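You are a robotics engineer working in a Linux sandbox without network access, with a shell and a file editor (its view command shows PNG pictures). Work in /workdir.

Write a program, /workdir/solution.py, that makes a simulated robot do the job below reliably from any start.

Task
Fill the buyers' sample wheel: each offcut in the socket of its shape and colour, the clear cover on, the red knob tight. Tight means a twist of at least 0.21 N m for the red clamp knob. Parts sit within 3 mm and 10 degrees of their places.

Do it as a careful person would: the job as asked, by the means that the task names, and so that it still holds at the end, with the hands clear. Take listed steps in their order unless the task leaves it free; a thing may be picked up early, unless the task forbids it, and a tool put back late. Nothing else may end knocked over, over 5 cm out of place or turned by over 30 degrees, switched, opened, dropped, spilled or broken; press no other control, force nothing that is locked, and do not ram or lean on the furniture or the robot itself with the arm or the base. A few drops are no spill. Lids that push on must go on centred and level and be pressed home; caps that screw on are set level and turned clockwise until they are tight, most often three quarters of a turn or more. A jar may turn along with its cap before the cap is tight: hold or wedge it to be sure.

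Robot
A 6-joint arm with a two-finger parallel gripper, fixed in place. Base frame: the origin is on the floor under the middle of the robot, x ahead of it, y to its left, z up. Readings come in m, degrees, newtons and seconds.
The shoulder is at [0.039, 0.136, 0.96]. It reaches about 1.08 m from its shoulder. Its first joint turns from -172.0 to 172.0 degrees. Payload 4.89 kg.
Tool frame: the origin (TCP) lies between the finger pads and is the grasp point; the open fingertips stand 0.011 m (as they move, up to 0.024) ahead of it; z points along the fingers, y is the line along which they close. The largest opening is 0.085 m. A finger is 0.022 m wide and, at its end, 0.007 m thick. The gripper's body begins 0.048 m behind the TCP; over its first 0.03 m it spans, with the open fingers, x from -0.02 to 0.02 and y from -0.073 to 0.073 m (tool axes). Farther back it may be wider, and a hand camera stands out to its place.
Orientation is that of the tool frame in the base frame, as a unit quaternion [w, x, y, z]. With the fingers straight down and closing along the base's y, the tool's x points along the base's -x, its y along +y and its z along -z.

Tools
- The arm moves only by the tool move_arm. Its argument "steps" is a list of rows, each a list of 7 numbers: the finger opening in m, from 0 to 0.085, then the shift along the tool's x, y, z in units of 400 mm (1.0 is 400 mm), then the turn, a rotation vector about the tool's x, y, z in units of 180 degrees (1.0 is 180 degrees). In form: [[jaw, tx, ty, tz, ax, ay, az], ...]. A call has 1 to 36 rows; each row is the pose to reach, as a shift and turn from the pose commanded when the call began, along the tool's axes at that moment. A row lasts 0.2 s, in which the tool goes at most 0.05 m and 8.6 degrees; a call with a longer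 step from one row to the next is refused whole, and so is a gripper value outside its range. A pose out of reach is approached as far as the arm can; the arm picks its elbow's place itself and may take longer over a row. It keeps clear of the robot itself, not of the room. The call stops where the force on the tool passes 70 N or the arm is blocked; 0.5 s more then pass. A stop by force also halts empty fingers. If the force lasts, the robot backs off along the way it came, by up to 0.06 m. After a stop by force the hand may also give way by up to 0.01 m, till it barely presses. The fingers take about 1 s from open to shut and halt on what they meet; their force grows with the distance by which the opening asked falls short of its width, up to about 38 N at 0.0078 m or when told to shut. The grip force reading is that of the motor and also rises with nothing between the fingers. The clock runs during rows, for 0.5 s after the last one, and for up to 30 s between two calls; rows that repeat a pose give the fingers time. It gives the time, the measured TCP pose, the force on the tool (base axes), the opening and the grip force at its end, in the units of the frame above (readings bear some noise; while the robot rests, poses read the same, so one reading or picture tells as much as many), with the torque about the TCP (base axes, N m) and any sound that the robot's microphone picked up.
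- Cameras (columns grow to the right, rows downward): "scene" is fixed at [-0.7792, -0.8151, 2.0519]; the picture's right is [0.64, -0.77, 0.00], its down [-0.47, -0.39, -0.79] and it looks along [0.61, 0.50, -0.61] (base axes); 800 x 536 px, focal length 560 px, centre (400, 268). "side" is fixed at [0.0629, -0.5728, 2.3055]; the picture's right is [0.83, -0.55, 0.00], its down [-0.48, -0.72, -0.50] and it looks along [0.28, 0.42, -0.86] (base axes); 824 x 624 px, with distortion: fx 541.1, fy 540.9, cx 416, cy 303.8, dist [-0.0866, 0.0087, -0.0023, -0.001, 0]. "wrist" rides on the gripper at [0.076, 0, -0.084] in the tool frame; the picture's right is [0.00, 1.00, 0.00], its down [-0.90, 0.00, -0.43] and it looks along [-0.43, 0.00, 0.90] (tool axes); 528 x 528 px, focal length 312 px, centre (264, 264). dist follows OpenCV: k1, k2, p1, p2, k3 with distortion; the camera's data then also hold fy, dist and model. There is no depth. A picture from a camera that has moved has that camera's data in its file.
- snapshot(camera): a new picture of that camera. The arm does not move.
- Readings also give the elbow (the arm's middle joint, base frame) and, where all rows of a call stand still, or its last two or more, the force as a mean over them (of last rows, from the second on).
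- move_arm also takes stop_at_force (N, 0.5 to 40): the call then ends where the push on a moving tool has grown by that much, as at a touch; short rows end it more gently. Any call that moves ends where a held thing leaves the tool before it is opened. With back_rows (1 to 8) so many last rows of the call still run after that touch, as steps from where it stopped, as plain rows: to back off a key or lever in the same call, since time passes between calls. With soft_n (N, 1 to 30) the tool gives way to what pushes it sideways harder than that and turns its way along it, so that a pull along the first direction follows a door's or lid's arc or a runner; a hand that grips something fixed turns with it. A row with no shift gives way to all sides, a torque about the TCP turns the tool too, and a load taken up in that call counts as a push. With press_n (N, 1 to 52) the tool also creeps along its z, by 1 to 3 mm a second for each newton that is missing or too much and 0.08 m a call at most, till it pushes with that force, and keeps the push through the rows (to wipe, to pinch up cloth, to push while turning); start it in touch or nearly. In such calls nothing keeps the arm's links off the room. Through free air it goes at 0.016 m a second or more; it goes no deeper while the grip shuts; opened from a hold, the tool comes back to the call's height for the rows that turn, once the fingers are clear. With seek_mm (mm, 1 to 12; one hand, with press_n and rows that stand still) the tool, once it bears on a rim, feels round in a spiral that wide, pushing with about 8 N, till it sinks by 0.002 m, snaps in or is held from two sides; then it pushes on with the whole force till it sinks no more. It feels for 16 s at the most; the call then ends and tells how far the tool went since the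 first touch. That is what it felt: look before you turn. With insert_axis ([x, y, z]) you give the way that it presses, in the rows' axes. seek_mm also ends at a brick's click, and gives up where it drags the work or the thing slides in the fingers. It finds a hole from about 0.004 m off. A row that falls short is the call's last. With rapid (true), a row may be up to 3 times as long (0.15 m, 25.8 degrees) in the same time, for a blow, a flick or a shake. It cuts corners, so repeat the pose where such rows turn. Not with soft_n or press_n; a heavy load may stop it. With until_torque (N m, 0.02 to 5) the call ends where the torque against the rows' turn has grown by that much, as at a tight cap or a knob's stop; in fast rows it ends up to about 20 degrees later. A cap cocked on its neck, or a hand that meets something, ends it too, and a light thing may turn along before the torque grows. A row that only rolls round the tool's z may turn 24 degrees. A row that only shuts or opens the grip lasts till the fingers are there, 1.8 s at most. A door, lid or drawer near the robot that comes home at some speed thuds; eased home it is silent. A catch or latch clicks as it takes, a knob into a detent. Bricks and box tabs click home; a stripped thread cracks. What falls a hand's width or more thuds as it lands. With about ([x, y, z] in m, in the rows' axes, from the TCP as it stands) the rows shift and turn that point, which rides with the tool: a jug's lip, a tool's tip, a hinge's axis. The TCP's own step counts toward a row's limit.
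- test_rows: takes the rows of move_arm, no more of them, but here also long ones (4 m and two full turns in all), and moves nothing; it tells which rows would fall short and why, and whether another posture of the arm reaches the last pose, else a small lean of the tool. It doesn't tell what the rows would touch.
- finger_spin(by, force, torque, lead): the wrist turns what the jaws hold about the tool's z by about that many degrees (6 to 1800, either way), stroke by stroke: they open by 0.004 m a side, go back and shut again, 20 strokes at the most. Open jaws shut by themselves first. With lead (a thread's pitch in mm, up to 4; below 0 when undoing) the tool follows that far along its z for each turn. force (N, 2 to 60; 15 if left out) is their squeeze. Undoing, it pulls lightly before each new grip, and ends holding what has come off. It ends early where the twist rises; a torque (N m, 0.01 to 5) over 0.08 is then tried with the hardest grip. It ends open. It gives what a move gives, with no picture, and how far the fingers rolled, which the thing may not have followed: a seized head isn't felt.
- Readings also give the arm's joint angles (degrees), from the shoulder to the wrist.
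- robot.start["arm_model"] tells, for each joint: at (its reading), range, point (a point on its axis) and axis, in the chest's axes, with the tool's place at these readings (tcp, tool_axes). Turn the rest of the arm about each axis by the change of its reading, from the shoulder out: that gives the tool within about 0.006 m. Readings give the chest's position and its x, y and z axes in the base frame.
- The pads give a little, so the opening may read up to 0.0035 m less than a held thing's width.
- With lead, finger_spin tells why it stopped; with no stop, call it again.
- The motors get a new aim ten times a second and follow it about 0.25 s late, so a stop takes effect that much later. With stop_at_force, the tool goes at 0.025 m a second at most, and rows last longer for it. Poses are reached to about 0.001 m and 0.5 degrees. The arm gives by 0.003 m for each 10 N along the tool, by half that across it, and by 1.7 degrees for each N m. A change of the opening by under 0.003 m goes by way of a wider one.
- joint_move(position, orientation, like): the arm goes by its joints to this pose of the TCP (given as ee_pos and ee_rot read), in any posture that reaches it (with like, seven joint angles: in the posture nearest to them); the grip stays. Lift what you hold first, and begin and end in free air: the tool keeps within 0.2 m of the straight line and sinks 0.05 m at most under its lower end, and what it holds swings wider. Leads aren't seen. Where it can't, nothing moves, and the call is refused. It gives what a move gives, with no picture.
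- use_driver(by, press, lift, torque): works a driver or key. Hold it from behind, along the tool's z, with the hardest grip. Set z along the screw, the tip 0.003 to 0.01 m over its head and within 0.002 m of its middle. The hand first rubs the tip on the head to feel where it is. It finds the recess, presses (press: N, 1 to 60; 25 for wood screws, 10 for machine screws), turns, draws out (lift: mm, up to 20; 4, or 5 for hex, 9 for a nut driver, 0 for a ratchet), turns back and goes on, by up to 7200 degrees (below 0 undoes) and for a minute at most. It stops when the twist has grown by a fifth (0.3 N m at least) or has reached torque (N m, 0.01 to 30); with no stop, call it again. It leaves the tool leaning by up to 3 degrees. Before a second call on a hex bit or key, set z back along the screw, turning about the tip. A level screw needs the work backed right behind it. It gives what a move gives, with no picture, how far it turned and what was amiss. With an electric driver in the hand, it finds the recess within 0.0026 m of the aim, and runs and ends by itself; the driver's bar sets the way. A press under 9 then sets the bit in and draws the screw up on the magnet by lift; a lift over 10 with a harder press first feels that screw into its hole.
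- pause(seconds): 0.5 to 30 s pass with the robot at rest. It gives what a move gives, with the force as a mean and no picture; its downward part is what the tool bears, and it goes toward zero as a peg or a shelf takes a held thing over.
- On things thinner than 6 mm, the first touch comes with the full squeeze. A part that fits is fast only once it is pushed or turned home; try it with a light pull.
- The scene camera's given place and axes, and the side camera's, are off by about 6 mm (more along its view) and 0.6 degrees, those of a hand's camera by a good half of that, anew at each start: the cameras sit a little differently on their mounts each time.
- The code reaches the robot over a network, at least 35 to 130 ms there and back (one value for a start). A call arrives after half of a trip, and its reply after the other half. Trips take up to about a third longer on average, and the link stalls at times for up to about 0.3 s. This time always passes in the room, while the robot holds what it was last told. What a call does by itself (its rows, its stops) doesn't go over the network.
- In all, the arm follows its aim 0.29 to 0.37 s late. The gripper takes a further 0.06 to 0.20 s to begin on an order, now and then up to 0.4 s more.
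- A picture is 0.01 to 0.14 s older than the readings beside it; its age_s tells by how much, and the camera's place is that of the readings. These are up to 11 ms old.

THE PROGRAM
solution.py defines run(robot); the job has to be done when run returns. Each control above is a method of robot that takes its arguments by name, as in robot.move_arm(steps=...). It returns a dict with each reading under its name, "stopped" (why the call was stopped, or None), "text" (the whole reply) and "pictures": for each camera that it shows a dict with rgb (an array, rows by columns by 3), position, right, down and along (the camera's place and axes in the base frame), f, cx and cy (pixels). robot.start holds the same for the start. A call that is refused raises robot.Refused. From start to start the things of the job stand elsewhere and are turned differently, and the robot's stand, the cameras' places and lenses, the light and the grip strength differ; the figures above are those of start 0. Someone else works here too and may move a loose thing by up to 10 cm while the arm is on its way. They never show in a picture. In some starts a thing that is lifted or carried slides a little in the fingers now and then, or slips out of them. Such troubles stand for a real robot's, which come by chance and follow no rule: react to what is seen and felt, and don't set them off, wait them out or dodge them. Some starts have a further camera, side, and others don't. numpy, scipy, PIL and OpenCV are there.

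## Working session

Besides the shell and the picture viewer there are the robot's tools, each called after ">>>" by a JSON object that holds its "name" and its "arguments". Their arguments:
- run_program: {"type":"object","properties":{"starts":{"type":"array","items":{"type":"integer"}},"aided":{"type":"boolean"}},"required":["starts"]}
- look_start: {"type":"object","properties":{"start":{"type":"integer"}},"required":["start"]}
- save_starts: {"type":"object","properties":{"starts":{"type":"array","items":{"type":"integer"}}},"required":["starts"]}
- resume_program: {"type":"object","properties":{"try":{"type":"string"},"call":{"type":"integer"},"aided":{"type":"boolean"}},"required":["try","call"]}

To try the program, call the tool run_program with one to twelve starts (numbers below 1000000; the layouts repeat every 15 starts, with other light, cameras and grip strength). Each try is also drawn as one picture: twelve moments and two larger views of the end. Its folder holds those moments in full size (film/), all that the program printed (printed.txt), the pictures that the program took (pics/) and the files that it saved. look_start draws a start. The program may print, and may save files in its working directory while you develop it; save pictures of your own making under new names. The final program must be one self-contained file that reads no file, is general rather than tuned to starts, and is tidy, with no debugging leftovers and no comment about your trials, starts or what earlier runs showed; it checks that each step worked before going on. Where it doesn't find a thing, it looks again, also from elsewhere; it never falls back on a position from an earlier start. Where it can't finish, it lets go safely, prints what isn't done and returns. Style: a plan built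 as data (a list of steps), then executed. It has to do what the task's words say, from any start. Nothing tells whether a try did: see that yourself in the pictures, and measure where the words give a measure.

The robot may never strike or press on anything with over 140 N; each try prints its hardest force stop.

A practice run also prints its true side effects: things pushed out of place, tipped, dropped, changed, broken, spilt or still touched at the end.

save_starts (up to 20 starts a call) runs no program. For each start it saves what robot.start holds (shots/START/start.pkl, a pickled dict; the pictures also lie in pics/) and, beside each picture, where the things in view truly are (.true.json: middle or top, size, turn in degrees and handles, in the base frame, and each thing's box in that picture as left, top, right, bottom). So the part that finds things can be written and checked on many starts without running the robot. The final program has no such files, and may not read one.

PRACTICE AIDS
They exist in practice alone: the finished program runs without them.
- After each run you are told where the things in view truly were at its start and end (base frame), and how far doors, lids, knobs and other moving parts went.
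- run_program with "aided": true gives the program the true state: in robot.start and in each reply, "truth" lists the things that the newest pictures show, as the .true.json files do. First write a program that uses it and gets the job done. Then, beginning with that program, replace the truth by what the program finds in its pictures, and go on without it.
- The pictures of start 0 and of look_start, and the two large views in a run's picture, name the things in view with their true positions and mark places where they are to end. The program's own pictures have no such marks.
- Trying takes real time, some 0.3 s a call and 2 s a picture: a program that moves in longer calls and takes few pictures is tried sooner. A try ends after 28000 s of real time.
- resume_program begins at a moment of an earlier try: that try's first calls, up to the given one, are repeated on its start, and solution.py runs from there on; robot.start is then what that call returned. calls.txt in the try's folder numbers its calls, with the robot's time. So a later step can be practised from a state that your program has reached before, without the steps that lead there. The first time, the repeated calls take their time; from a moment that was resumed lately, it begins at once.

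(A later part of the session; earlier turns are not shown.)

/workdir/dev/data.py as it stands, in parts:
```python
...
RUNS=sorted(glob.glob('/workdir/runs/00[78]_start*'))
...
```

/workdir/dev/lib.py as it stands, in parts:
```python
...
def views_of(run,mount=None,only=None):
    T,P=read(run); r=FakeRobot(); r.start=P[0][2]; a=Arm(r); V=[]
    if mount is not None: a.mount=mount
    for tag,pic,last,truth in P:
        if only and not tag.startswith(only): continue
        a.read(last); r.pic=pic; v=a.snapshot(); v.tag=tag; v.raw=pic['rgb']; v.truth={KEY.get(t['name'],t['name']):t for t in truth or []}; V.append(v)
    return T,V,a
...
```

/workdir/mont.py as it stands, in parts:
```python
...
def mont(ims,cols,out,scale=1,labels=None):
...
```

```bash
cd /workdir; ls dev dev/parts runs; cat dev/parts/10_head.py dev/parts/20_parts.py
```

```text
dev:
__pycache__
all.py
ba.py
cal13.pkl
collect.py
data.py
kin0.py
lib.py
mounts.pkl
parts
t1.py
t2.py
t3.py
t4.py
t5.py

dev/parts:
10_head.py
20_parts.py
30_arm.py
40_view.py

runs:
002_start0
003_start13
004_start13
005_start13
006_start13
007_start15
007_start16
007_start17
007_start18
007_start19
007_start20
007_start21
007_start22
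008_start23
008_start24
008_start25
008_start26
008_start27
008_start28
008_start29
"""Fill the buyers' sample wheel: nine offcuts, the clear cover, the red clamp knob.

The wrist camera surveys the bench and is calibrated on the wheel's labels. Every part is then
located by fitting its model to the pictures, gripped with as little lean as reach and room
allow, checked in the hand, and lowered into its place under force control.
Lengths are in metres, angles in degrees, poses are 4 x 4 matrices in the base frame.
"""
from dataclasses import dataclass, field

import cv2
import numpy as np
from scipy.optimize import linear_sum_assignment
from scipy.spatial.transform import Rotation


class Trouble(Exception):
    """A step did not work out; the text says what was seen or felt."""


class Slipped(Trouble):
    """The part is no longer between the fingers."""


# ---------------------------------------------------------------------------- poses

def shift(x=0.0, y=0.0, z=0.0):
    pose = np.eye(4)
    pose[:3, 3] = x, y, z
    return pose


def turn(x=0.0, y=0.0, z=0.0):
    """A rotation given as a rotation vector in degrees."""
    pose = np.eye(4)
    pose[:3, :3] = cv2.Rodrigues(np.radians([x, y, z]))[0]
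    return pose


def pose_of(position, axes):
    pose = shift(*position)
    pose[:3, :3] = axes
    return pose


def inverse(pose):
    return pose_of(-pose[:3, :3].T @ pose[:3, 3], pose[:3, :3].T)


def apply(pose, points):
    return np.asarray(points) @ pose[:3, :3].T + pose[:3, 3]


def rotation_vector(pose):
    return Rotation.from_matrix(pose[:3, :3]).as_rotvec(degrees=True)


def heading(vector):
    return np.degrees(np.arctan2(vector[1], vector[0]))


def wrap(angle, period=360.0):
    return (angle + period / 2) % period - period / 2


def tilt(pose):
    """Angle between a pose's z axis and the vertical."""
    return np.degrees(np.arccos(np.clip(pose[2, 2], -1, 1)))


def apart(a, b):
    """Horizontal distance between two poses."""
    return np.hypot(*(a[:2, 3] - b[:2, 3]))


def norm(vectors):
    return np.sqrt((np.asarray(vectors) ** 2).sum(-1))


def unit(vectors):
    return vectors / np.maximum(norm(vectors), 1e-12)[..., None]


def circle(radius, count):
    angles = np.radians(90 + np.arange(count) * 360 / count)
    return radius * np.c_[np.cos(angles), np.sin(angles)]


def rectangle(width, depth):
    return np.array([[1, 1], [-1, 1], [-1, -1], [1, -1]]) * [width / 2, depth / 2]


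def at_height(outline, z):
    return np.c_[outline, np.full(len(outline), z)]


# ---------------------------------------------------------------------------- the parts

BENCH = 0.74
TRAY_FLOOR, TRAY_RIM = 0.004, 0.012
LEAFLET_WIDTH, LEAFLET_DEPTH, LEAFLET_HEIGHT = 0.42, 0.193, 0.265
# The wheel, in its own frame: the origin is on the bench under the post.
WHEEL_RADIUS, WHEEL_TOP, COLLAR_TOP, SOCKET_CIRCLE = 0.108, 0.012, 0.026, 0.066
SHOULDER_TOP, STUD_TOP = 0.053, 0.092
LABEL_CIRCLE, LABEL_SIZE = 0.0965, (0.0455, 0.0155)
THREAD_START, THREAD_PITCH_MM = 0.0846, 1.25
TIGHT, TIGHTEN_TO = 0.21, 0.3           # N m


@dataclass(eq=False)
class Part:
    """A convex prism; its frame has the origin in the middle of its foot and z along its axis."""
    name: str
    outline: np.ndarray                 # counterclockwise
    height: float
    symmetry: int                       # equal orientations in a full turn; 0 for a round part
    colour: tuple                       # log(R/G), log(B/G), log brightness over the bench's
    seat: float                         # height of its foot in the wheel
    socket: float | None = None         # bearing of its socket on the wheel
    grips: tuple = (0,)                 # turns of the closing line from the part's y
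    bare: float = 0.017                 # the fingers keep this far above its foot
    flange: float = 0.0                 # radius of a disc round its foot


def offcut(name, outline, symmetry, colour, socket, grips=(0,)):
    return Part(name, outline, 0.04, symmetry, colour, WHEEL_TOP, socket, grips)


HALF_ROUND = np.array([[0.014 * np.cos(a), 0.014 * np.sin(a) - 0.007] for a in np.linspace(0, np.pi, 11)])
OFFCUTS = [                             # in the order that the leaflet shows
    offcut("copper round", circle(0.011, 20), 0, (0, 0, 0), -10),
    offcut("aluminium square", rectangle(0.02, 0.02), 4, (0, 0, 0), -50),
    offcut("brass hexagon", circle(0.0127, 6)[::-1, ::-1], 6, (0, 0, 0), -90),
    offcut("rusty steel flat", rectangle(0.026, 0.014), 2, (0, 0, 0), 110, (0, 90)),
    offcut("nylon rod", circle(0.008, 16), 0, (0, 0, 0), 70),
    offcut("cast iron pentagon", circle(0.013, 5), 5, (0, 0, 0), 30),
    offcut("lead half round", HALF_ROUND, 1, (0, 0, 0), 230, (0, 90)),
    offcut("bakelite oval", circle(1, 20) * [0.014, 0.0085], 2, (0, 0, 0), 190, (0, 90)),
    offcut("zinc triangle", circle(0.015, 3), 3, (0, 0, 0), 150)]
COVER = Part("clear cover", circle(0.015, 24), 0.024, 0, (0, 0, 0), SHOULDER_TOP, bare=0.0065, flange=0.082)
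KNOB = Part("red clamp knob", circle(0.0157, 24), 0.018, 0, (0, 0, 0), SHOULDER_TOP + COVER.height, bare=0.003)
PARTS = [*OFFCUTS, COVER, KNOB]


def socket_frame(part):
    """The seated part in the wheel's frame; an offcut's y points at the post."""
    if part.socket is None:
        return shift(z=part.seat)
    return turn(z=part.socket) @ shift(SOCKET_CIRCLE, 0, part.seat) @ turn(z=90)
```

```bash
cd /workdir; cat dev/parts/30_arm.py dev/parts/40_view.py
```

```text
# ---------------------------------------------------------------------------- the arm

DOWN = turn(y=180)                      # fingers straight down, closing along the base's y
ARM_BASE = np.array([0.06, 0.0, 0.96])  # where the first two joint axes meet
UPPER_ARM, FOREARM, WRIST_OFFSET, WRIST_LINK, HAND_LENGTH = 0.425, 0.392, 0.134, 0.1, 0.242
LOWEST_JOINTS = np.array([-165, -85, 14, -60, 25, -171])
HIGHEST_JOINTS = np.array([165, 105, 158, 265, 155, 171])
OPEN = 0.085
NOMINAL_CAMERA = shift(0.077, 0, -0.0857) @ turn(y=-25.5) @ turn(z=90)


def wrist_chain(tool):
    """Joint angles (elbow up) for a tool pose, and the centres of wrist and elbow."""
    along = tool[:3, 2]
    wrist = tool[:3, 3] - HAND_LENGTH * along - ARM_BASE
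    q1 = np.arctan2(wrist[1], wrist[0]) - np.arcsin(min(1, WRIST_OFFSET / np.hypot(*wrist[:2])))
    ahead, left = np.array([np.cos(q1), np.sin(q1), 0]), np.array([-np.sin(q1), np.cos(q1), 0])
    link = unit(np.cross(along, left))
    inner = wrist - WRIST_LINK * link
    out, up = inner @ ahead, inner[2]
    bend = (out ** 2 + up ** 2 - UPPER_ARM ** 2 - FOREARM ** 2) / (2 * UPPER_ARM * FOREARM)
    q3 = np.arccos(np.clip(bend, -1, 1))
    q2 = np.arctan2(out, up) - np.arctan2(FOREARM * np.sin(q3), UPPER_ARM + FOREARM * np.cos(q3))
    q4 = q2 + q3 + np.arctan2(link[2], link @ ahead)
    q5 = np.arccos(-along @ left)
    zero = np.cross(link, along)
    q6 = np.arctan2(np.cross(zero, tool[:3, 1]) @ along, zero @ tool[:3, 1])
    forearm_end = inner - (WRIST_OFFSET - 0.007) * left
    elbow = UPPER_ARM * (np.sin(q2) * ahead + [0, 0, np.cos(q2)])
    centres = np.array([wrist, inner, forearm_end, elbow]) + ARM_BASE
    return np.degrees([q1, q2, q3, q4, q5, q6]), centres


def reachable(tool, slack=0.0):
    joints = wrist_chain(tool)[0]
    return bool(np.all(joints > LOWEST_JOINTS - slack) and np.all(joints < HIGHEST_JOINTS + slack))


def fingertips_ahead(opening):
    """How far the fingertips stand ahead of the TCP; they swing on links of 57 mm."""
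    return 0.024 - 0.057 + np.sqrt(0.057 ** 2 - (opening / 2 - 0.006) ** 2)


def lattice(xs, ys, zs, radius):
    return np.array([[x, y, z, radius] for x in xs for y in ys for z in zs])


def hand_spheres(opening):
    """The gripper and its camera as spheres (x, y, z, radius) in the tool frame."""
    tip, pad = fingertips_ahead(opening), opening / 2
    sides = np.array([-1, 1])
    return np.vstack([
        lattice([-0.0085, 0, 0.0085], sides * (pad + 0.0037), tip - np.array([0.003, 0.009, 0.015]), 0.0037),
        lattice([-0.006, 0.006], sides * (pad + 0.006), tip - np.array([0.023, 0.032]), 0.0065),
        lattice([-0.007, 0.007], sides * (pad + 0.012), [tip - 0.046], 0.012),
        lattice([-0.006, 0.006], sides * (pad + 0.021), [tip - 0.056], 0.013),
        lattice([0], np.linspace(-1, 1, 5) * (0.04 + pad / 3), [-0.068], 0.022),
        lattice([0], sides * 0.04, [-0.095], 0.025),
        lattice([0], [0], [-0.11, -0.15, -0.19], 0.045),
        lattice([0.082], sides * 0.01, [-0.097], 0.028),
        lattice([0.055], [0], [-0.125], 0.022)])


def arm_spheres(tool):
    wrist, inner, forearm_end, elbow = wrist_chain(tool)[1]
    centres = [wrist, inner, (inner + forearm_end) / 2, *np.linspace(forearm_end, elbow, 6)]
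    return np.c_[centres, np.full(len(centres), 0.062)]


def placed(pose, spheres):
    return np.c_[apply(pose, spheres[:, :3]), spheres[:, 3]]


def lean_and_spin(tool):
    """A tool pose as position, lean away from straight down, and spin within the wrist's range."""
    axis = np.cross([0, 0, -1], tool[:3, 2])
    lean = unit(axis) * np.degrees(np.arctan2(norm(axis), -tool[2, 2]))
    spin = heading((turn(*-lean) @ tool)[:3, 1]) - 90
    joints = wrist_chain(tool)[0]
    around = joints[0] - joints[5]
    return np.r_[tool[:3, 3], lean, around + wrap(spin - around)]


def between(start, goal, step):
    """Poses from start (left out) to goal along a straight line, each one row apart."""
    a, b = lean_and_spin(start), lean_and_spin(goal)
    turning = norm(b[3:6] - a[3:6]) + abs(b[6] - a[6])
    count = int(max(1, np.ceil(norm(b[:3] - a[:3]) / step), np.ceil(turning / 7.5)))
    return [shift(*v[:3]) @ turn(*v[3:6]) @ turn(z=v[6]) @ DOWN for v in np.linspace(a, b, count + 1)[1:]]


def camera_pose(picture):
    axes = np.c_[picture["right"], picture["down"], picture["along"]]
    return pose_of(picture["position"], Rotation.from_matrix(axes).as_matrix())


class Arm:
    """Moves the tool through poses and keeps its latest readings."""

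    def __init__(self, robot):
        self.robot = robot
        self.jaw = OPEN
        self.mount = np.eye(4)          # true camera pose relative to the reported one
        self.camera_samples = []
        self.read(robot.start)

    def read(self, reply):
        w, x, y, z = reply["ee_rot"]
        self.measured = pose_of(reply["ee_pos"], Rotation.from_quat([x, y, z, w]).as_matrix())
        self.tool = self.measured
        self.opening = reply["grip_width"]
        self.reply = reply
        return reply["stopped"]

    def call(self, control, **arguments):
        try:
            return self.read(getattr(self.robot, control)(**arguments))
        except self.robot.Refused as refusal:
            raise Trouble(f"{control} was refused: {refusal}") from None

    def follow(self, poses, **options):
        """Run through the poses; returns why the arm stopped early, if it did."""
        for first in range(0, len(poses), 36):
            steps = [inverse(self.tool) @ pose for pose in poses[first:first + 36]]
            rows = [[self.jaw, *map(float, step[:3, 3] / 0.4), *map(float, rotation_vector(step) / 180)]
                    for step in steps]
            if stopped := self.call("move_arm", steps=rows, **options):
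                return stopped
        return None

    def line(self, goal, step=0.025, **options):
        return self.follow(between(self.tool, goal, step), **options)

    def set_jaw(self, opening):
        self.jaw = float(np.clip(opening, 0, OPEN))
        self.follow([self.tool])

    def snapshot(self):
        """A wrist picture. Its camera pose is steadier than the TCP reading and refines it."""
        picture = self.robot.snapshot(camera="wrist")["pictures"]["wrist"]
        reported = camera_pose(picture)
        self.camera_samples.append(inverse(self.measured) @ reported)
        samples = np.array(self.camera_samples)
        in_tool = pose_of(samples[:, :3, 3].mean(0), Rotation.from_matrix(samples[:, :3, :3]).mean().as_matrix())
        self.tool = reported @ inverse(in_tool)
        return View(picture, reported, self)


# ---------------------------------------------------------------------------- pictures

def block(xs, ys, zs):
    return np.array([[x, y, z] for x in xs for y in ys for z in zs])


def sample(image, pixels):
    """The image at pixel positions of any shape (..., 2), interpolated."""
    flat = pixels.reshape(-1, 2).astype(np.float32)
    count = len(flat)
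    grid = np.resize(flat, (count // 1024 + 1, 1024, 2))
    values = cv2.remap(image, grid, None, cv2.INTER_LINEAR, borderMode=cv2.BORDER_CONSTANT)
    return values.reshape(-1, *image.shape[2:])[:count].reshape(*pixels.shape[:-1], *image.shape[2:])


class View:
    """A wrist picture, with what is needed to project into it."""

    def __init__(self, picture, reported, arm):
        self.reported, self.arm = reported, arm
        self.tool, self.opening = arm.tool, arm.opening
        self.focal = picture["f"]
        self.centre = np.array([picture["cx"], picture["cy"]]) - 0.5
        self.rgb = cv2.GaussianBlur(picture["rgb"].astype(np.float32), (0, 0), 0.7)
        logs = np.log(self.rgb + 12)
        self.tint = np.dstack([logs[..., 0] - logs[..., 1], logs[..., 2] - logs[..., 1], logs.mean(-1)])
        self.contrast = self.tint * np.float32([2.5, 2.5, 1])
        self.mask_gripper()

    @property
    def camera(self):
        return self.reported @ self.arm.mount

    def pixels(self, in_camera):
        return in_camera[..., :2] / np.maximum(in_camera[..., 2:], 0.01) * self.focal + self.centre

    def project(self, points):
        return self.pixels(apply(inverse(self.camera), points))

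    def mask_gripper(self):
        tip, pad = fingertips_ahead(self.opening), self.opening / 2 + 0.001
        blocks = [block([-0.02, 0.02], [-0.04, 0.04], [-0.049, -0.075])]
        for side in (-1, 1):
            blocks.append(np.vstack([block([-0.012, 0.012], side * (pad + np.array([0, 0.008])), [tip + 0.001]),
                                     block([-0.012, 0.012], side * (pad + np.array([0, 0.016])), [tip - 0.038])]))
            blocks.append(np.vstack([block([-0.02, 0.02], side * (pad + np.array([-0.003, 0.045])), [tip - 0.04]),
                                     block([-0.02, 0.02], side * np.array([0.005, 0.075]), [-0.075])]))
        self.free = np.zeros(self.rgb.shape[:2], np.float32)
        self.free[2:-2, 2:-2] = 1
        for corners in blocks:
            hull = cv2.convexHull(self.project(apply(self.tool, corners)).astype(np.int32))
            cv2.fillConvexPoly(self.free, hull, 0)

    def shows(self, pixels):
        return sample(self.free, pixels) > 0.99


def along_edges(starts, ends, spacing):
    """Points spread over straight edges, their directions, and the edge that each lies on."""
    counts = np.maximum(1, np.round(norm(ends - starts) / spacing)).astype(int)
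    edge = np.repeat(np.arange(len(counts)), counts)
    share = (np.concatenate([np.arange(count) for count in counts]) + 0.5) / counts[edge]
    return starts[edge] + share[:, None] * (ends - starts)[edge], unit(ends - starts)[edge], edge


def edge_pixels(view, to_camera, points, directions):
    """Where edge points fall in the picture, and the normals that point to their right."""
    pixels = view.pixels(apply(to_camera, points))
    tangent = unit(view.pixels(apply(to_camera, points + 0.001 * directions)) - pixels)
    return pixels, np.stack([-tangent[:, 1], tangent[:, 0]], -1)


def nearest_edges(view, pixels, normals, reach, bright_inside):
    """For each point, the offset along its normal to the best edge within reach, and its strength."""
    offsets = np.arange(-reach - 1, reach + 1.01, 0.5)
    spots = pixels[:, None] + offsets[:, None] * normals[:, None]
    tangents = normals[:, None, ::-1] * [1, -1]
    image = view.rgb / 100 if bright_inside else view.contrast
    profile = sum(sample(image, spots + k * tangents) for k in (-1, 0, 1)) / 3
    steps = profile[:, :-2] - profile[:, 2:]
    slope = steps.mean(-1) if bright_inside else norm(steps)
    offsets = offsets[1:-1]
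    peaks = (slope[:, 1:-1] >= slope[:, :-2]) & (slope[:, 1:-1] > slope[:, 2:])
    merit = peaks * np.sqrt(np.maximum(slope[:, 1:-1], 0)) * np.exp(-0.5 * (offsets[1:-1] / reach) ** 2)
    best, rows = merit.argmax(1) + 1, np.arange(len(pixels))
    before, peak, after = slope[rows, best - 1], slope[rows, best], slope[rows, best + 1]
    fine = np.clip(0.5 * (before - after) / np.minimum(before - 2 * peak + after, -1e-6), -0.5, 0.5)
    return offsets[best] + 0.5 * fine, peak * (merit.max(1) > 0)


def fit_edges(views, edges, to_camera, spread, reaches, bright_inside=False):
    """Find the parameters that lay a model's edges on those in the pictures.

    edges(eye) gives the model's points and directions as seen from a place in its frame;
    to_camera(view, parameters) its pose in a camera. The parameters start at zero and are
    expected within their spread. Also returns the share of the edge points that found an edge.
    """
    spread = np.asarray(spread, float)
    scaled, support = np.zeros(len(spread)), 0.0
    for reach in reaches:
        slopes, misses, strengths = [], [], []
        for view in views:
            pose = to_camera(view, scaled * spread)
            points, directions = edges(inverse(pose)[:3, 3])
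            pixels, normals = edge_pixels(view, pose, points, directions)
            seen = view.shows(pixels)
            if seen.sum() < 8:
                continue
            points, pixels, normals = points[seen], pixels[seen], normals[seen]
            miss, strength = nearest_edges(view, pixels, normals, reach, bright_inside)
            nudged = [view.pixels(apply(to_camera(view, (scaled + 0.01 * axis) * spread), points))
                      for axis in np.eye(len(spread))]
            slopes.append(((np.array(nudged) - pixels) * normals).sum(-1).T / 0.01)
            misses.append(miss)
            strengths.append(strength)
        if not slopes:
            break
        slopes, misses, strengths = map(np.concatenate, (slopes, misses, strengths))
        trust = np.clip(strengths / (0.25 if bright_inside else 0.1), 0, 1) ** 2
        step = np.zeros(len(spread))
        for scale in (reach / 2, reach / 3, reach / 4, reach / 4):
            weights = trust / (1 + ((misses - slopes @ step) / scale) ** 2) ** 2
            normal = slopes.T @ (slopes * weights[:, None]) + np.eye(len(spread))
            step = np.linalg.solve(normal, slopes.T @ (weights * misses) - scaled)
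        scaled = scaled + step
        support = np.mean((np.abs(misses - slopes @ step) < 0.9) & (trust > 0.2))
    return scaled * spread, support


def nudge(parameters):
    """A small pose change from three shifts and three turns."""
    return shift(*parameters[:3]) @ turn(*parameters[3:6])


def label_edges(_eye=None):
    corners = at_height(rectangle(*LABEL_SIZE), WHEEL_TOP)
    labels = [apply(turn(z=part.socket) @ shift(LABEL_CIRCLE) @ turn(z=90), corners) for part in OFFCUTS]
    ends = [np.roll(label, -1, 0) for label in labels]
    return along_edges(np.vstack(labels), np.vstack(ends), 0.005)[:2]


def fit_wheel(views, wheel, reaches=(4, 2, 1.5)):
    """The wheel's pose from its labels, and the share of their edges that was found."""
    def moved(p):
        return wheel @ shift(p[0], p[1]) @ turn(z=p[2])
    found, support = fit_edges(views, label_edges, lambda view, p: inverse(view.camera) @ moved(p),
                               [0.005, 0.005, 3], reaches, bright_inside=True)
    return moved(found), support


def fit_mount(views, wheel, mount):
    """The camera's mounting error and the wheel's pose, from views with the hand turned."""
    def moved(p):
        return wheel @ shift(p[6], p[7]) @ turn(z=p[8])
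    found, support = fit_edges(views, label_edges,
                               lambda view, p: inverse(view.reported @ mount @ nudge(p)) @ moved(p),
                               [0.004] * 3 + [0.5] * 3 + [0.005, 0.005, 3], (10, 8, 5, 3, 2, 1.5),
                               bright_inside=True)
    return mount @ nudge(found), moved(found), support
```

```bash
cd /workdir; cat dev/lib.py dev/data.py dev/t5.py dev/collect.py dev/kin0.py mont.py
```

```text
import glob,sys,time
sys.path.insert(0,'/workdir'); sys.path.insert(0,'/workdir/dev')
exec(compile(''.join(open(f).read() for f in sorted(glob.glob('/workdir/dev/parts/*.py'))),'/workdir/dev/all.py','exec'))
open('/workdir/dev/all.py','w').write(''.join(open(f).read() for f in sorted(glob.glob('/workdir/dev/parts/*.py'))))
from data import *
from mont import mont
np.set_printoptions(precision=2,suppress=True,linewidth=200)
class FakeRobot:
    def snapshot(s,camera): return {'pictures':{'wrist':s.pic}}
def views_of(run,mount=None,only=None):
    T,P=read(run); r=FakeRobot(); r.start=P[0][2]; a=Arm(r); V=[]
    if mount is not None: a.mount=mount
    for tag,pic,last,truth in P:
        if only and not tag.startswith(only): continue
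        a.read(last); r.pic=pic; v=a.snapshot(); v.tag=tag; v.raw=pic['rgb']; v.truth={KEY.get(t['name'],t['name']):t for t in truth or []}; V.append(v)
    return T,V,a
def short(p): return {'clear cover':'cover','red clamp knob':'knob'}.get(p.name) or KEY[p.name]
def true_pose(p,t):
    o=p.outline; mid=(o.max(0)+o.min(0))/2
    return shift(*t['centre'][:2],t['foot_top_z'][0])@turn(z=t['yaw'])@shift(-mid[0],-mid[1])
import pickle,glob,numpy as np
KEY={'sample wheel':'wheel','brass hexagon':'brass','aluminium square':'aluminium','copper round':'copper','cast iron pentagon':'iron','nylon rod':'nylon','rusty steel flat':'steel','zinc triangle':'zinc','bakelite oval':'bakelite','lead half round':'lead','clear cover disc':'cover','red clamp knob':'knob'}
RUNS=sorted(glob.glob('/workdir/runs/00[78]_start*'))
def read(run):
    L=pickle.load(open(run+'/log.pkl','rb')); T={}; P=[]
    for n,k,r,_ in L:
        for t in r.get('truth',[]): T.setdefault(KEY.get(t['name'],t['name']),t)
        if 'ee_pos' in r: last=r
        if n=='snapshot': P.append((k.get('tag',''),r['pictures']['wrist'],last,r.get('truth')))
    return T,P
from lib import *
import lib
M={}
for run in RUNS:
    T,V,a=views_of(run,only='calib')
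    W=shift(*T['wheel']['centre'][:2],BENCH)@turn(z=T['wheel']['yaw'])
    t=time.time(); m,w,s=fit_mount(V,W,a.mount); t=time.time()-t
    # also free label geometry / height
    def tc(view,p):
        return inverse(view.reported@m@nudge(p))@w@shift(p[6],p[7],p[9])@turn(z=p[8])@np.diag([1+p[10],1+p[10],1,1])
    f,s2=fit_edges(V,label_edges,tc,[0.004]*3+[0.5]*3+[0.005,0.005,3,0.003,0.02],(2,1.5,1.5),True)
    a.mount=m; R=[]
    for v in V:
        P,D=label_edges(); px,n=edge_pixels(v,inverse(v.camera)@w,P,D); ms,st=nearest_edges(v,px,n,2,True)
        rad=np.abs((unit(P[:,:2])*D[:,:2]).sum(1)); out=(np.cross(D,[0,0,1])[:,:2]*unit(P[:,:2])).sum(1)
        R.append([np.median(ms[k&(st>0.2)]) for k in (rad>0.8,out>0.8,out<-0.8)])
    print(run[-2:],m[:3,3]*1e3,rotation_vector(m),(w[:2,3]-W[:2,3])*1e3,'%.1f'%wrap(heading(w[:3,0])-heading(W[:3,0])),'sup %.2f %.2f t %.1f'%(s,s2,t),'dz %.2f scale %.4f'%(f[9]*1e3,f[10]),np.mean(R,0))
    M[run]=m
pickle.dump(M,open('/workdir/dev/mounts.pkl','wb'))
class View:
    def __init__(s,*a): pass
import pickle,sys,time
sys.path.insert(0,'/workdir/dev')
from kin0 import Log
def aim(point,dist,spin,lean,out):
    R=turn(z=out)@turn(y=-lean)@turn(z=spin-out)@DOWN
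    cam=R@NOMINAL_CAMERA
    return shift(*(np.array(point)-dist*cam[:3,2]-cam[:3,3]))@R
def run(robot):
    robot=Log(robot); a=Arm(robot)
    T={t['name'].split()[0]:t for t in robot.start['truth']}
    def go(g,tag):
        assert reachable(g,3),(tag,wrist_chain(g)[0])
        s=a.line(g,0.045)
        if s or 'out of reach' in a.reply['text']: print(tag,s,a.reply['text'])
        if tag: a.snapshot(); robot.log[-1][1]['tag']=tag
    def over(r,az,z,spin,lean):
        R=turn(z=az)@turn(y=-lean)@turn(z=spin)@DOWN
        c=np.array([0.06+r*np.cos(np.radians(az)),r*np.sin(np.radians(az)),z])
        return shift(*(c-(R@NOMINAL_CAMERA)[:3,3]))@R
    try:
        for az in (-52,-31,-10,11): go(over(0.47,az,1.13,0,0),'survey')
        go(over(0.6,11,1.15,-90,10),None)
        for az in (11,-10,-31,-52): go(over(0.82,az,1.14,-172,27),'survey')
        for e in robot.log:
            for t in e[2].get('truth',[]): T[t['name'].split()[0] if 'tray' not in t['name'] and 'leaflet' not in t['name'] else t['name']]=t
        W=np.array(T['sample']['centre']); W[2]=0.752; out=heading(W-ARM_BASE)
        go(over(0.6,out,1.1,-150,10),None)
        for spin in (-165,-90,0,90):
            R0=turn(z=out+spin)
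            for lean in (0,10,20,30):
                g=aim(W+apply(R0,[0.035,0,0]),0.25,out+spin,lean+(12 if spin==-165 else 0),out)
                if reachable(g): break
            go(g,'calib')
        for n,t in sorted(T.items(),key=lambda e:e[1]['centre'][1]):
            if n=='sample' or ' ' in n: continue
            C=np.array(t['centre']); C[2]=t['foot_top_z'][1]; out=heading(C-ARM_BASE)
            spin0=np.random.uniform(-50,50)
            for spin,lean in [(spin0,0),(spin0/2,12),(-165,20),(-165,30),(-165,37),(-165,44)]:
                R=turn(z=out)@turn(y=-lean)@turn(z=spin)@DOWN
                g=shift(*(C+[0,0,0.085]))@R
                if reachable(g) and reachable(shift(0,0,-0.045)@g): break
            else: print('no view',n); continue
            if a.tool[2,3]<0.86: go(shift(-0.03,0.02,0.04)@a.tool,None)
            go(g,'far '+n); go(shift(0,0,-0.045)@g,'near '+n); go(g,None)
    finally: robot.save()
import numpy as np, pickle, time
from scipy.spatial.transform import Rotation as Rot
def quat2R(q): return Rot.from_quat([q[1],q[2],q[3],q[0]]).as_matrix()
DOWN=np.array([[-1.,0,0],[0,1,0],[0,0,-1]])
def Rz(a): return Rot.from_euler('z',a,degrees=True).as_matrix()
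def Ry(a): return Rot.from_euler('y',a,degrees=True).as_matrix()
CAM=np.array([0.0765,0,-0.085]); ALONG=np.array([-0.43,0,0.9028])
def ik(p,R):
    w=np.asarray(p)-0.242*R[:,2]-[0.06,0,0.96]
    rho=np.hypot(w[0],w[1]); q1=np.arctan2(w[1],w[0])-np.arcsin(0.134/rho)
    xa=np.array([np.cos(q1),np.sin(q1),0]); ya=np.array([-np.sin(q1),np.cos(q1),0])
    u=np.cross(R[:,2],ya); u/=np.linalg.norm(u)
    w1=w-0.1*u; a,b=w1@xa,w1[2]; d=np.hypot(a,b)
    c=(d*d-0.425**2-0.392**2)/(2*0.425*0.392)
    if c>1: return None
    q3=np.arccos(c); q2=np.arctan2(a,b)-np.arctan2(0.392*np.sin(q3),0.425+0.392*np.cos(q3))
    q4=q2+q3+np.arctan2(u[2],u@xa); q5=np.arccos(-R[:,2]@ya)
    ref=np.cross(u,R[:,2]); q6=np.arctan2(np.cross(ref,R[:,1])@R[:,2],ref@R[:,1])
    return np.degrees([q1,q2,q3,q4,q5,q6])
class Log:
    def __init__(s,robot): s._r=robot; s.log=[('start',{},robot.start,0)]; s.start=robot.start; s.Refused=robot.Refused
    def __getattr__(s,n):
        def f(**k):
            r=getattr(s._r,n)(**k); s.log.append((n,k,r,time.process_time())); return r
        return f
    def save(s): pickle.dump(s.log,open('log.pkl','wb'))
class Arm:
    def __init__(s,robot):
        s.r=robot; s.take(robot.start); s.jaw=0.085
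    def take(s,r):
        s.last=r; s.p=np.array(r['ee_pos']); s.R=quat2R(r['ee_rot']); s.q=np.array(r['joint angles'])[[0,1,3,4,5,6]]; return r
    def show(s,tag):
        r=s.last; extra=[l for l in r['text'].split('\n') if l.split(':')[0] not in('time','ee_pos','ee_rot','ft_force','ft_torque','grip_width','finger_force','joint angles','elbow','chest position','chest axes',"joints allow a turn about the tool's z of")]
        print(tag,r['time'],r['ee_pos'],'F',r['ft_force'],'T',r['ft_torque'],'w',r['grip_width'],r['finger_force'],r['stopped'],extra)
    def go(s,p,R=None,step=0.045,hold=1,quiet=False,**kw):
        p=np.array(p,float); R=s.R if R is None else R
        q=ik(p,R)
        if q is None or q[2]<8: print('UNREACHABLE',p); return None
        rv=Rot.from_matrix(s.R.T@R).as_rotvec()
        if abs(q[5]-s.q[5])>150 and abs(q[5]-s.q[5]-np.degrees(rv[2]))>100:
            s.go((s.p+p)/2,s.R@Rz((q[5]-s.q[5])/2),quiet=True); rv=Rot.from_matrix(s.R.T@R).as_rotvec()
        d=s.R.T@(p-s.p)
        n=int(max(1,np.ceil(np.linalg.norm(d)/step),np.ceil(np.degrees(np.linalg.norm(rv))/8)))
        rows=[[s.jaw,*(d*k/n/0.4),*(rv*k/n/np.pi)] for k in range(1,n+1)]
        rows+= [rows[-1]]*hold
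        s.take(s.r.move_arm(steps=rows,**kw))
        if not quiet: s.show('go err %s mm %.2f deg dq %s'%(np.round((s.p-p)*1e3,1),np.degrees(Rot.from_matrix(s.R.T@R).magnitude()),np.abs(q-s.q).max().round(1)))
        return s.last
    def grip(s,w,n=1):
        s.jaw=w; s.take(s.r.move_arm(steps=[[w,0,0,0,0,0,0]]*n)); s.show('grip')
    def look(s,target,dist,yaw,pitch):
        R=Rz(yaw)@Ry(pitch)@DOWN
        cam=np.array(target)-dist*(R@ALONG)
        return s.go(cam-R@CAM,R)
    def shot(s): return s.r.snapshot(camera='wrist')
import sys,cv2,numpy as np,glob
def mont(ims,cols,out,scale=1,labels=None):
    h=max(i.shape[0] for i in ims); w=max(i.shape[1] for i in ims)
    T=[]
    for k,i in enumerate(ims):
        c=np.zeros((h,w,3),np.uint8); c[:i.shape[0],:i.shape[1]]=i if i.ndim==3 else i[...,None]
        if scale!=1: c=cv2.resize(c,None,fx=scale,fy=scale,interpolation=cv2.INTER_CUBIC if scale>1 else cv2.INTER_AREA)
        if labels: cv2.putText(c,str(labels[k]),(3,14),0,0.45,(0,255,255),1)
        T.append(c)
    while len(T)%cols: T.append(np.zeros_like(T[0]))
    cv2.imwrite(out,np.vstack([np.hstack(T[r:r+cols]) for r in range(0,len(T),cols)]))
if __name__=='__main__':
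    out,cols,scale=sys.argv[1],int(sys.argv[2]),float(sys.argv[3])
    fs=sys.argv[4:]
    mont([cv2.imread(f) for f in fs],cols,out,scale,[f.split('/')[-1] for f in fs])
```

```bash
cd /workdir/dev; sed -i 's/^LABEL_CIRCLE, LABEL_SIZE = .*/LABEL_CIRCLE, LABEL_SIZE = 0.097, (0.045, 0.0145)/' parts/20_parts.py; python t5.py; cd ..; python - <<'E'
import sys; sys.path.insert(0,'dev')
from lib import *
T,V,a=views_of(RUNS[4])
mont([v.raw[...,::-1] for v in V[:12]],4,'v/a.png',0.75)
E
```

```text
15 [-2.64  2.7   3.88] [ 0.04 -0.26 -0.03] [ 0.62 -0.51] 0.3 sup 0.99 0.99 t 0.1 dz 2.04 scale -0.0106 [0.03 0.14 0.22]
16 [ 0.07 -0.01 -0.39] [-0.22 -0.28  0.02] [-1.25  0.02] 0.3 sup 0.99 0.99 t 0.1 dz 0.56 scale -0.0042 [0.01 0.12 0.11]
17 [ 0.04  2.72 -2.52] [-0.02  0.46 -0.1 ] [0.23 0.52] 0.2 sup 0.99 0.99 t 0.1 dz 1.20 scale 0.0073 [-0.01  0.09  0.09]
18 [-0.2   3.48 -8.17] [-0.21  0.16 -0.05] [ 0.83 -0.34] 0.3 sup 0.99 0.99 t 0.2 dz 1.32 scale -0.0081 [-0.02  0.08  0.1 ]
19 [ -1.81   1.78 -15.57] [-0.02  0.27  0.14] [-0.31 -0.19] 0.5 sup 0.99 0.99 t 0.2 dz 0.37 scale 0.0007 [-0.04  0.06  0.03]
20 [-2.67 -0.56 -2.49] [ 0.    0.15 -0.16] [-0.37  0.81] -0.6 sup 0.96 0.98 t 0.2 dz -0.73 scale 0.0028 [-0.03  0.09  0.02]
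21 [-0.05 -2.98 -3.58] [0.24 0.02 0.03] [-0.61 -0.8 ] 0.3 sup 0.99 0.99 t 0.2 dz -1.14 scale -0.0008 [-0.04  0.06  0.07]
22 [-0.19  3.88 -1.19] [-0.16  0.09  0.06] [-0.15 -0.87] -0.2 sup 0.99 0.99 t 0.1 dz 0.61 scale -0.0015 [-0.15 -0.05 -0.07]
23 [-0.69 -0.81  5.11] [-0.05 -0.08  0.38] [0.01 1.02] -0.5 sup 0.99 0.99 t 0.1 dz -0.71 scale 0.0088 [-0.17 -0.09 -0.09]
24 [1.14 2.24 0.63] [-0.21 -0.13  0.18] [ 0.17 -0.16] 0.4 sup 0.99 0.99 t 0.2 dz 1.09 scale -0.0008 [-0.03  0.06  0.07]
25 [-2.36 -3.1   0.57] [0.18 0.02 0.11] [ 0.45 -0.61] 0.6 sup 0.99 0.99 t 0.1 dz -0.28 scale 0.0011 [0.04 0.1  0.18]
26 [ 0.89 -0.05 -3.04] [ 0.23 -0.02  0.18] [-0.85  0.29] -0.1 sup 0.99 0.99 t 0.1 dz 0.71 scale -0.0032 [-0.2  -0.05 -0.11]
27 [-3.28 -3.48 -2.21] [ 0.09 -0.17 -0.04] [0.67 0.01] 0.4 sup 0.99 0.99 t 0.1 dz 0.81 scale -0.0002 [0.02 0.08 0.09]
28 [ 1.25 -3.02  0.89] [0.14 0.21 0.13] [0.97 0.55] -0.2 sup 0.99 0.99 t 0.1 dz 0.30 scale 0.0031 [-0.09  0.01  0.02]
29 [-0.38  0.69  5.58] [ 0.27 -0.14  0.05] [ 0.8  -0.22] 0.5 sup 0.99 0.99 t 0.1 dz -0.40 scale 0.0008 [0.02 0.07 0.14]
```

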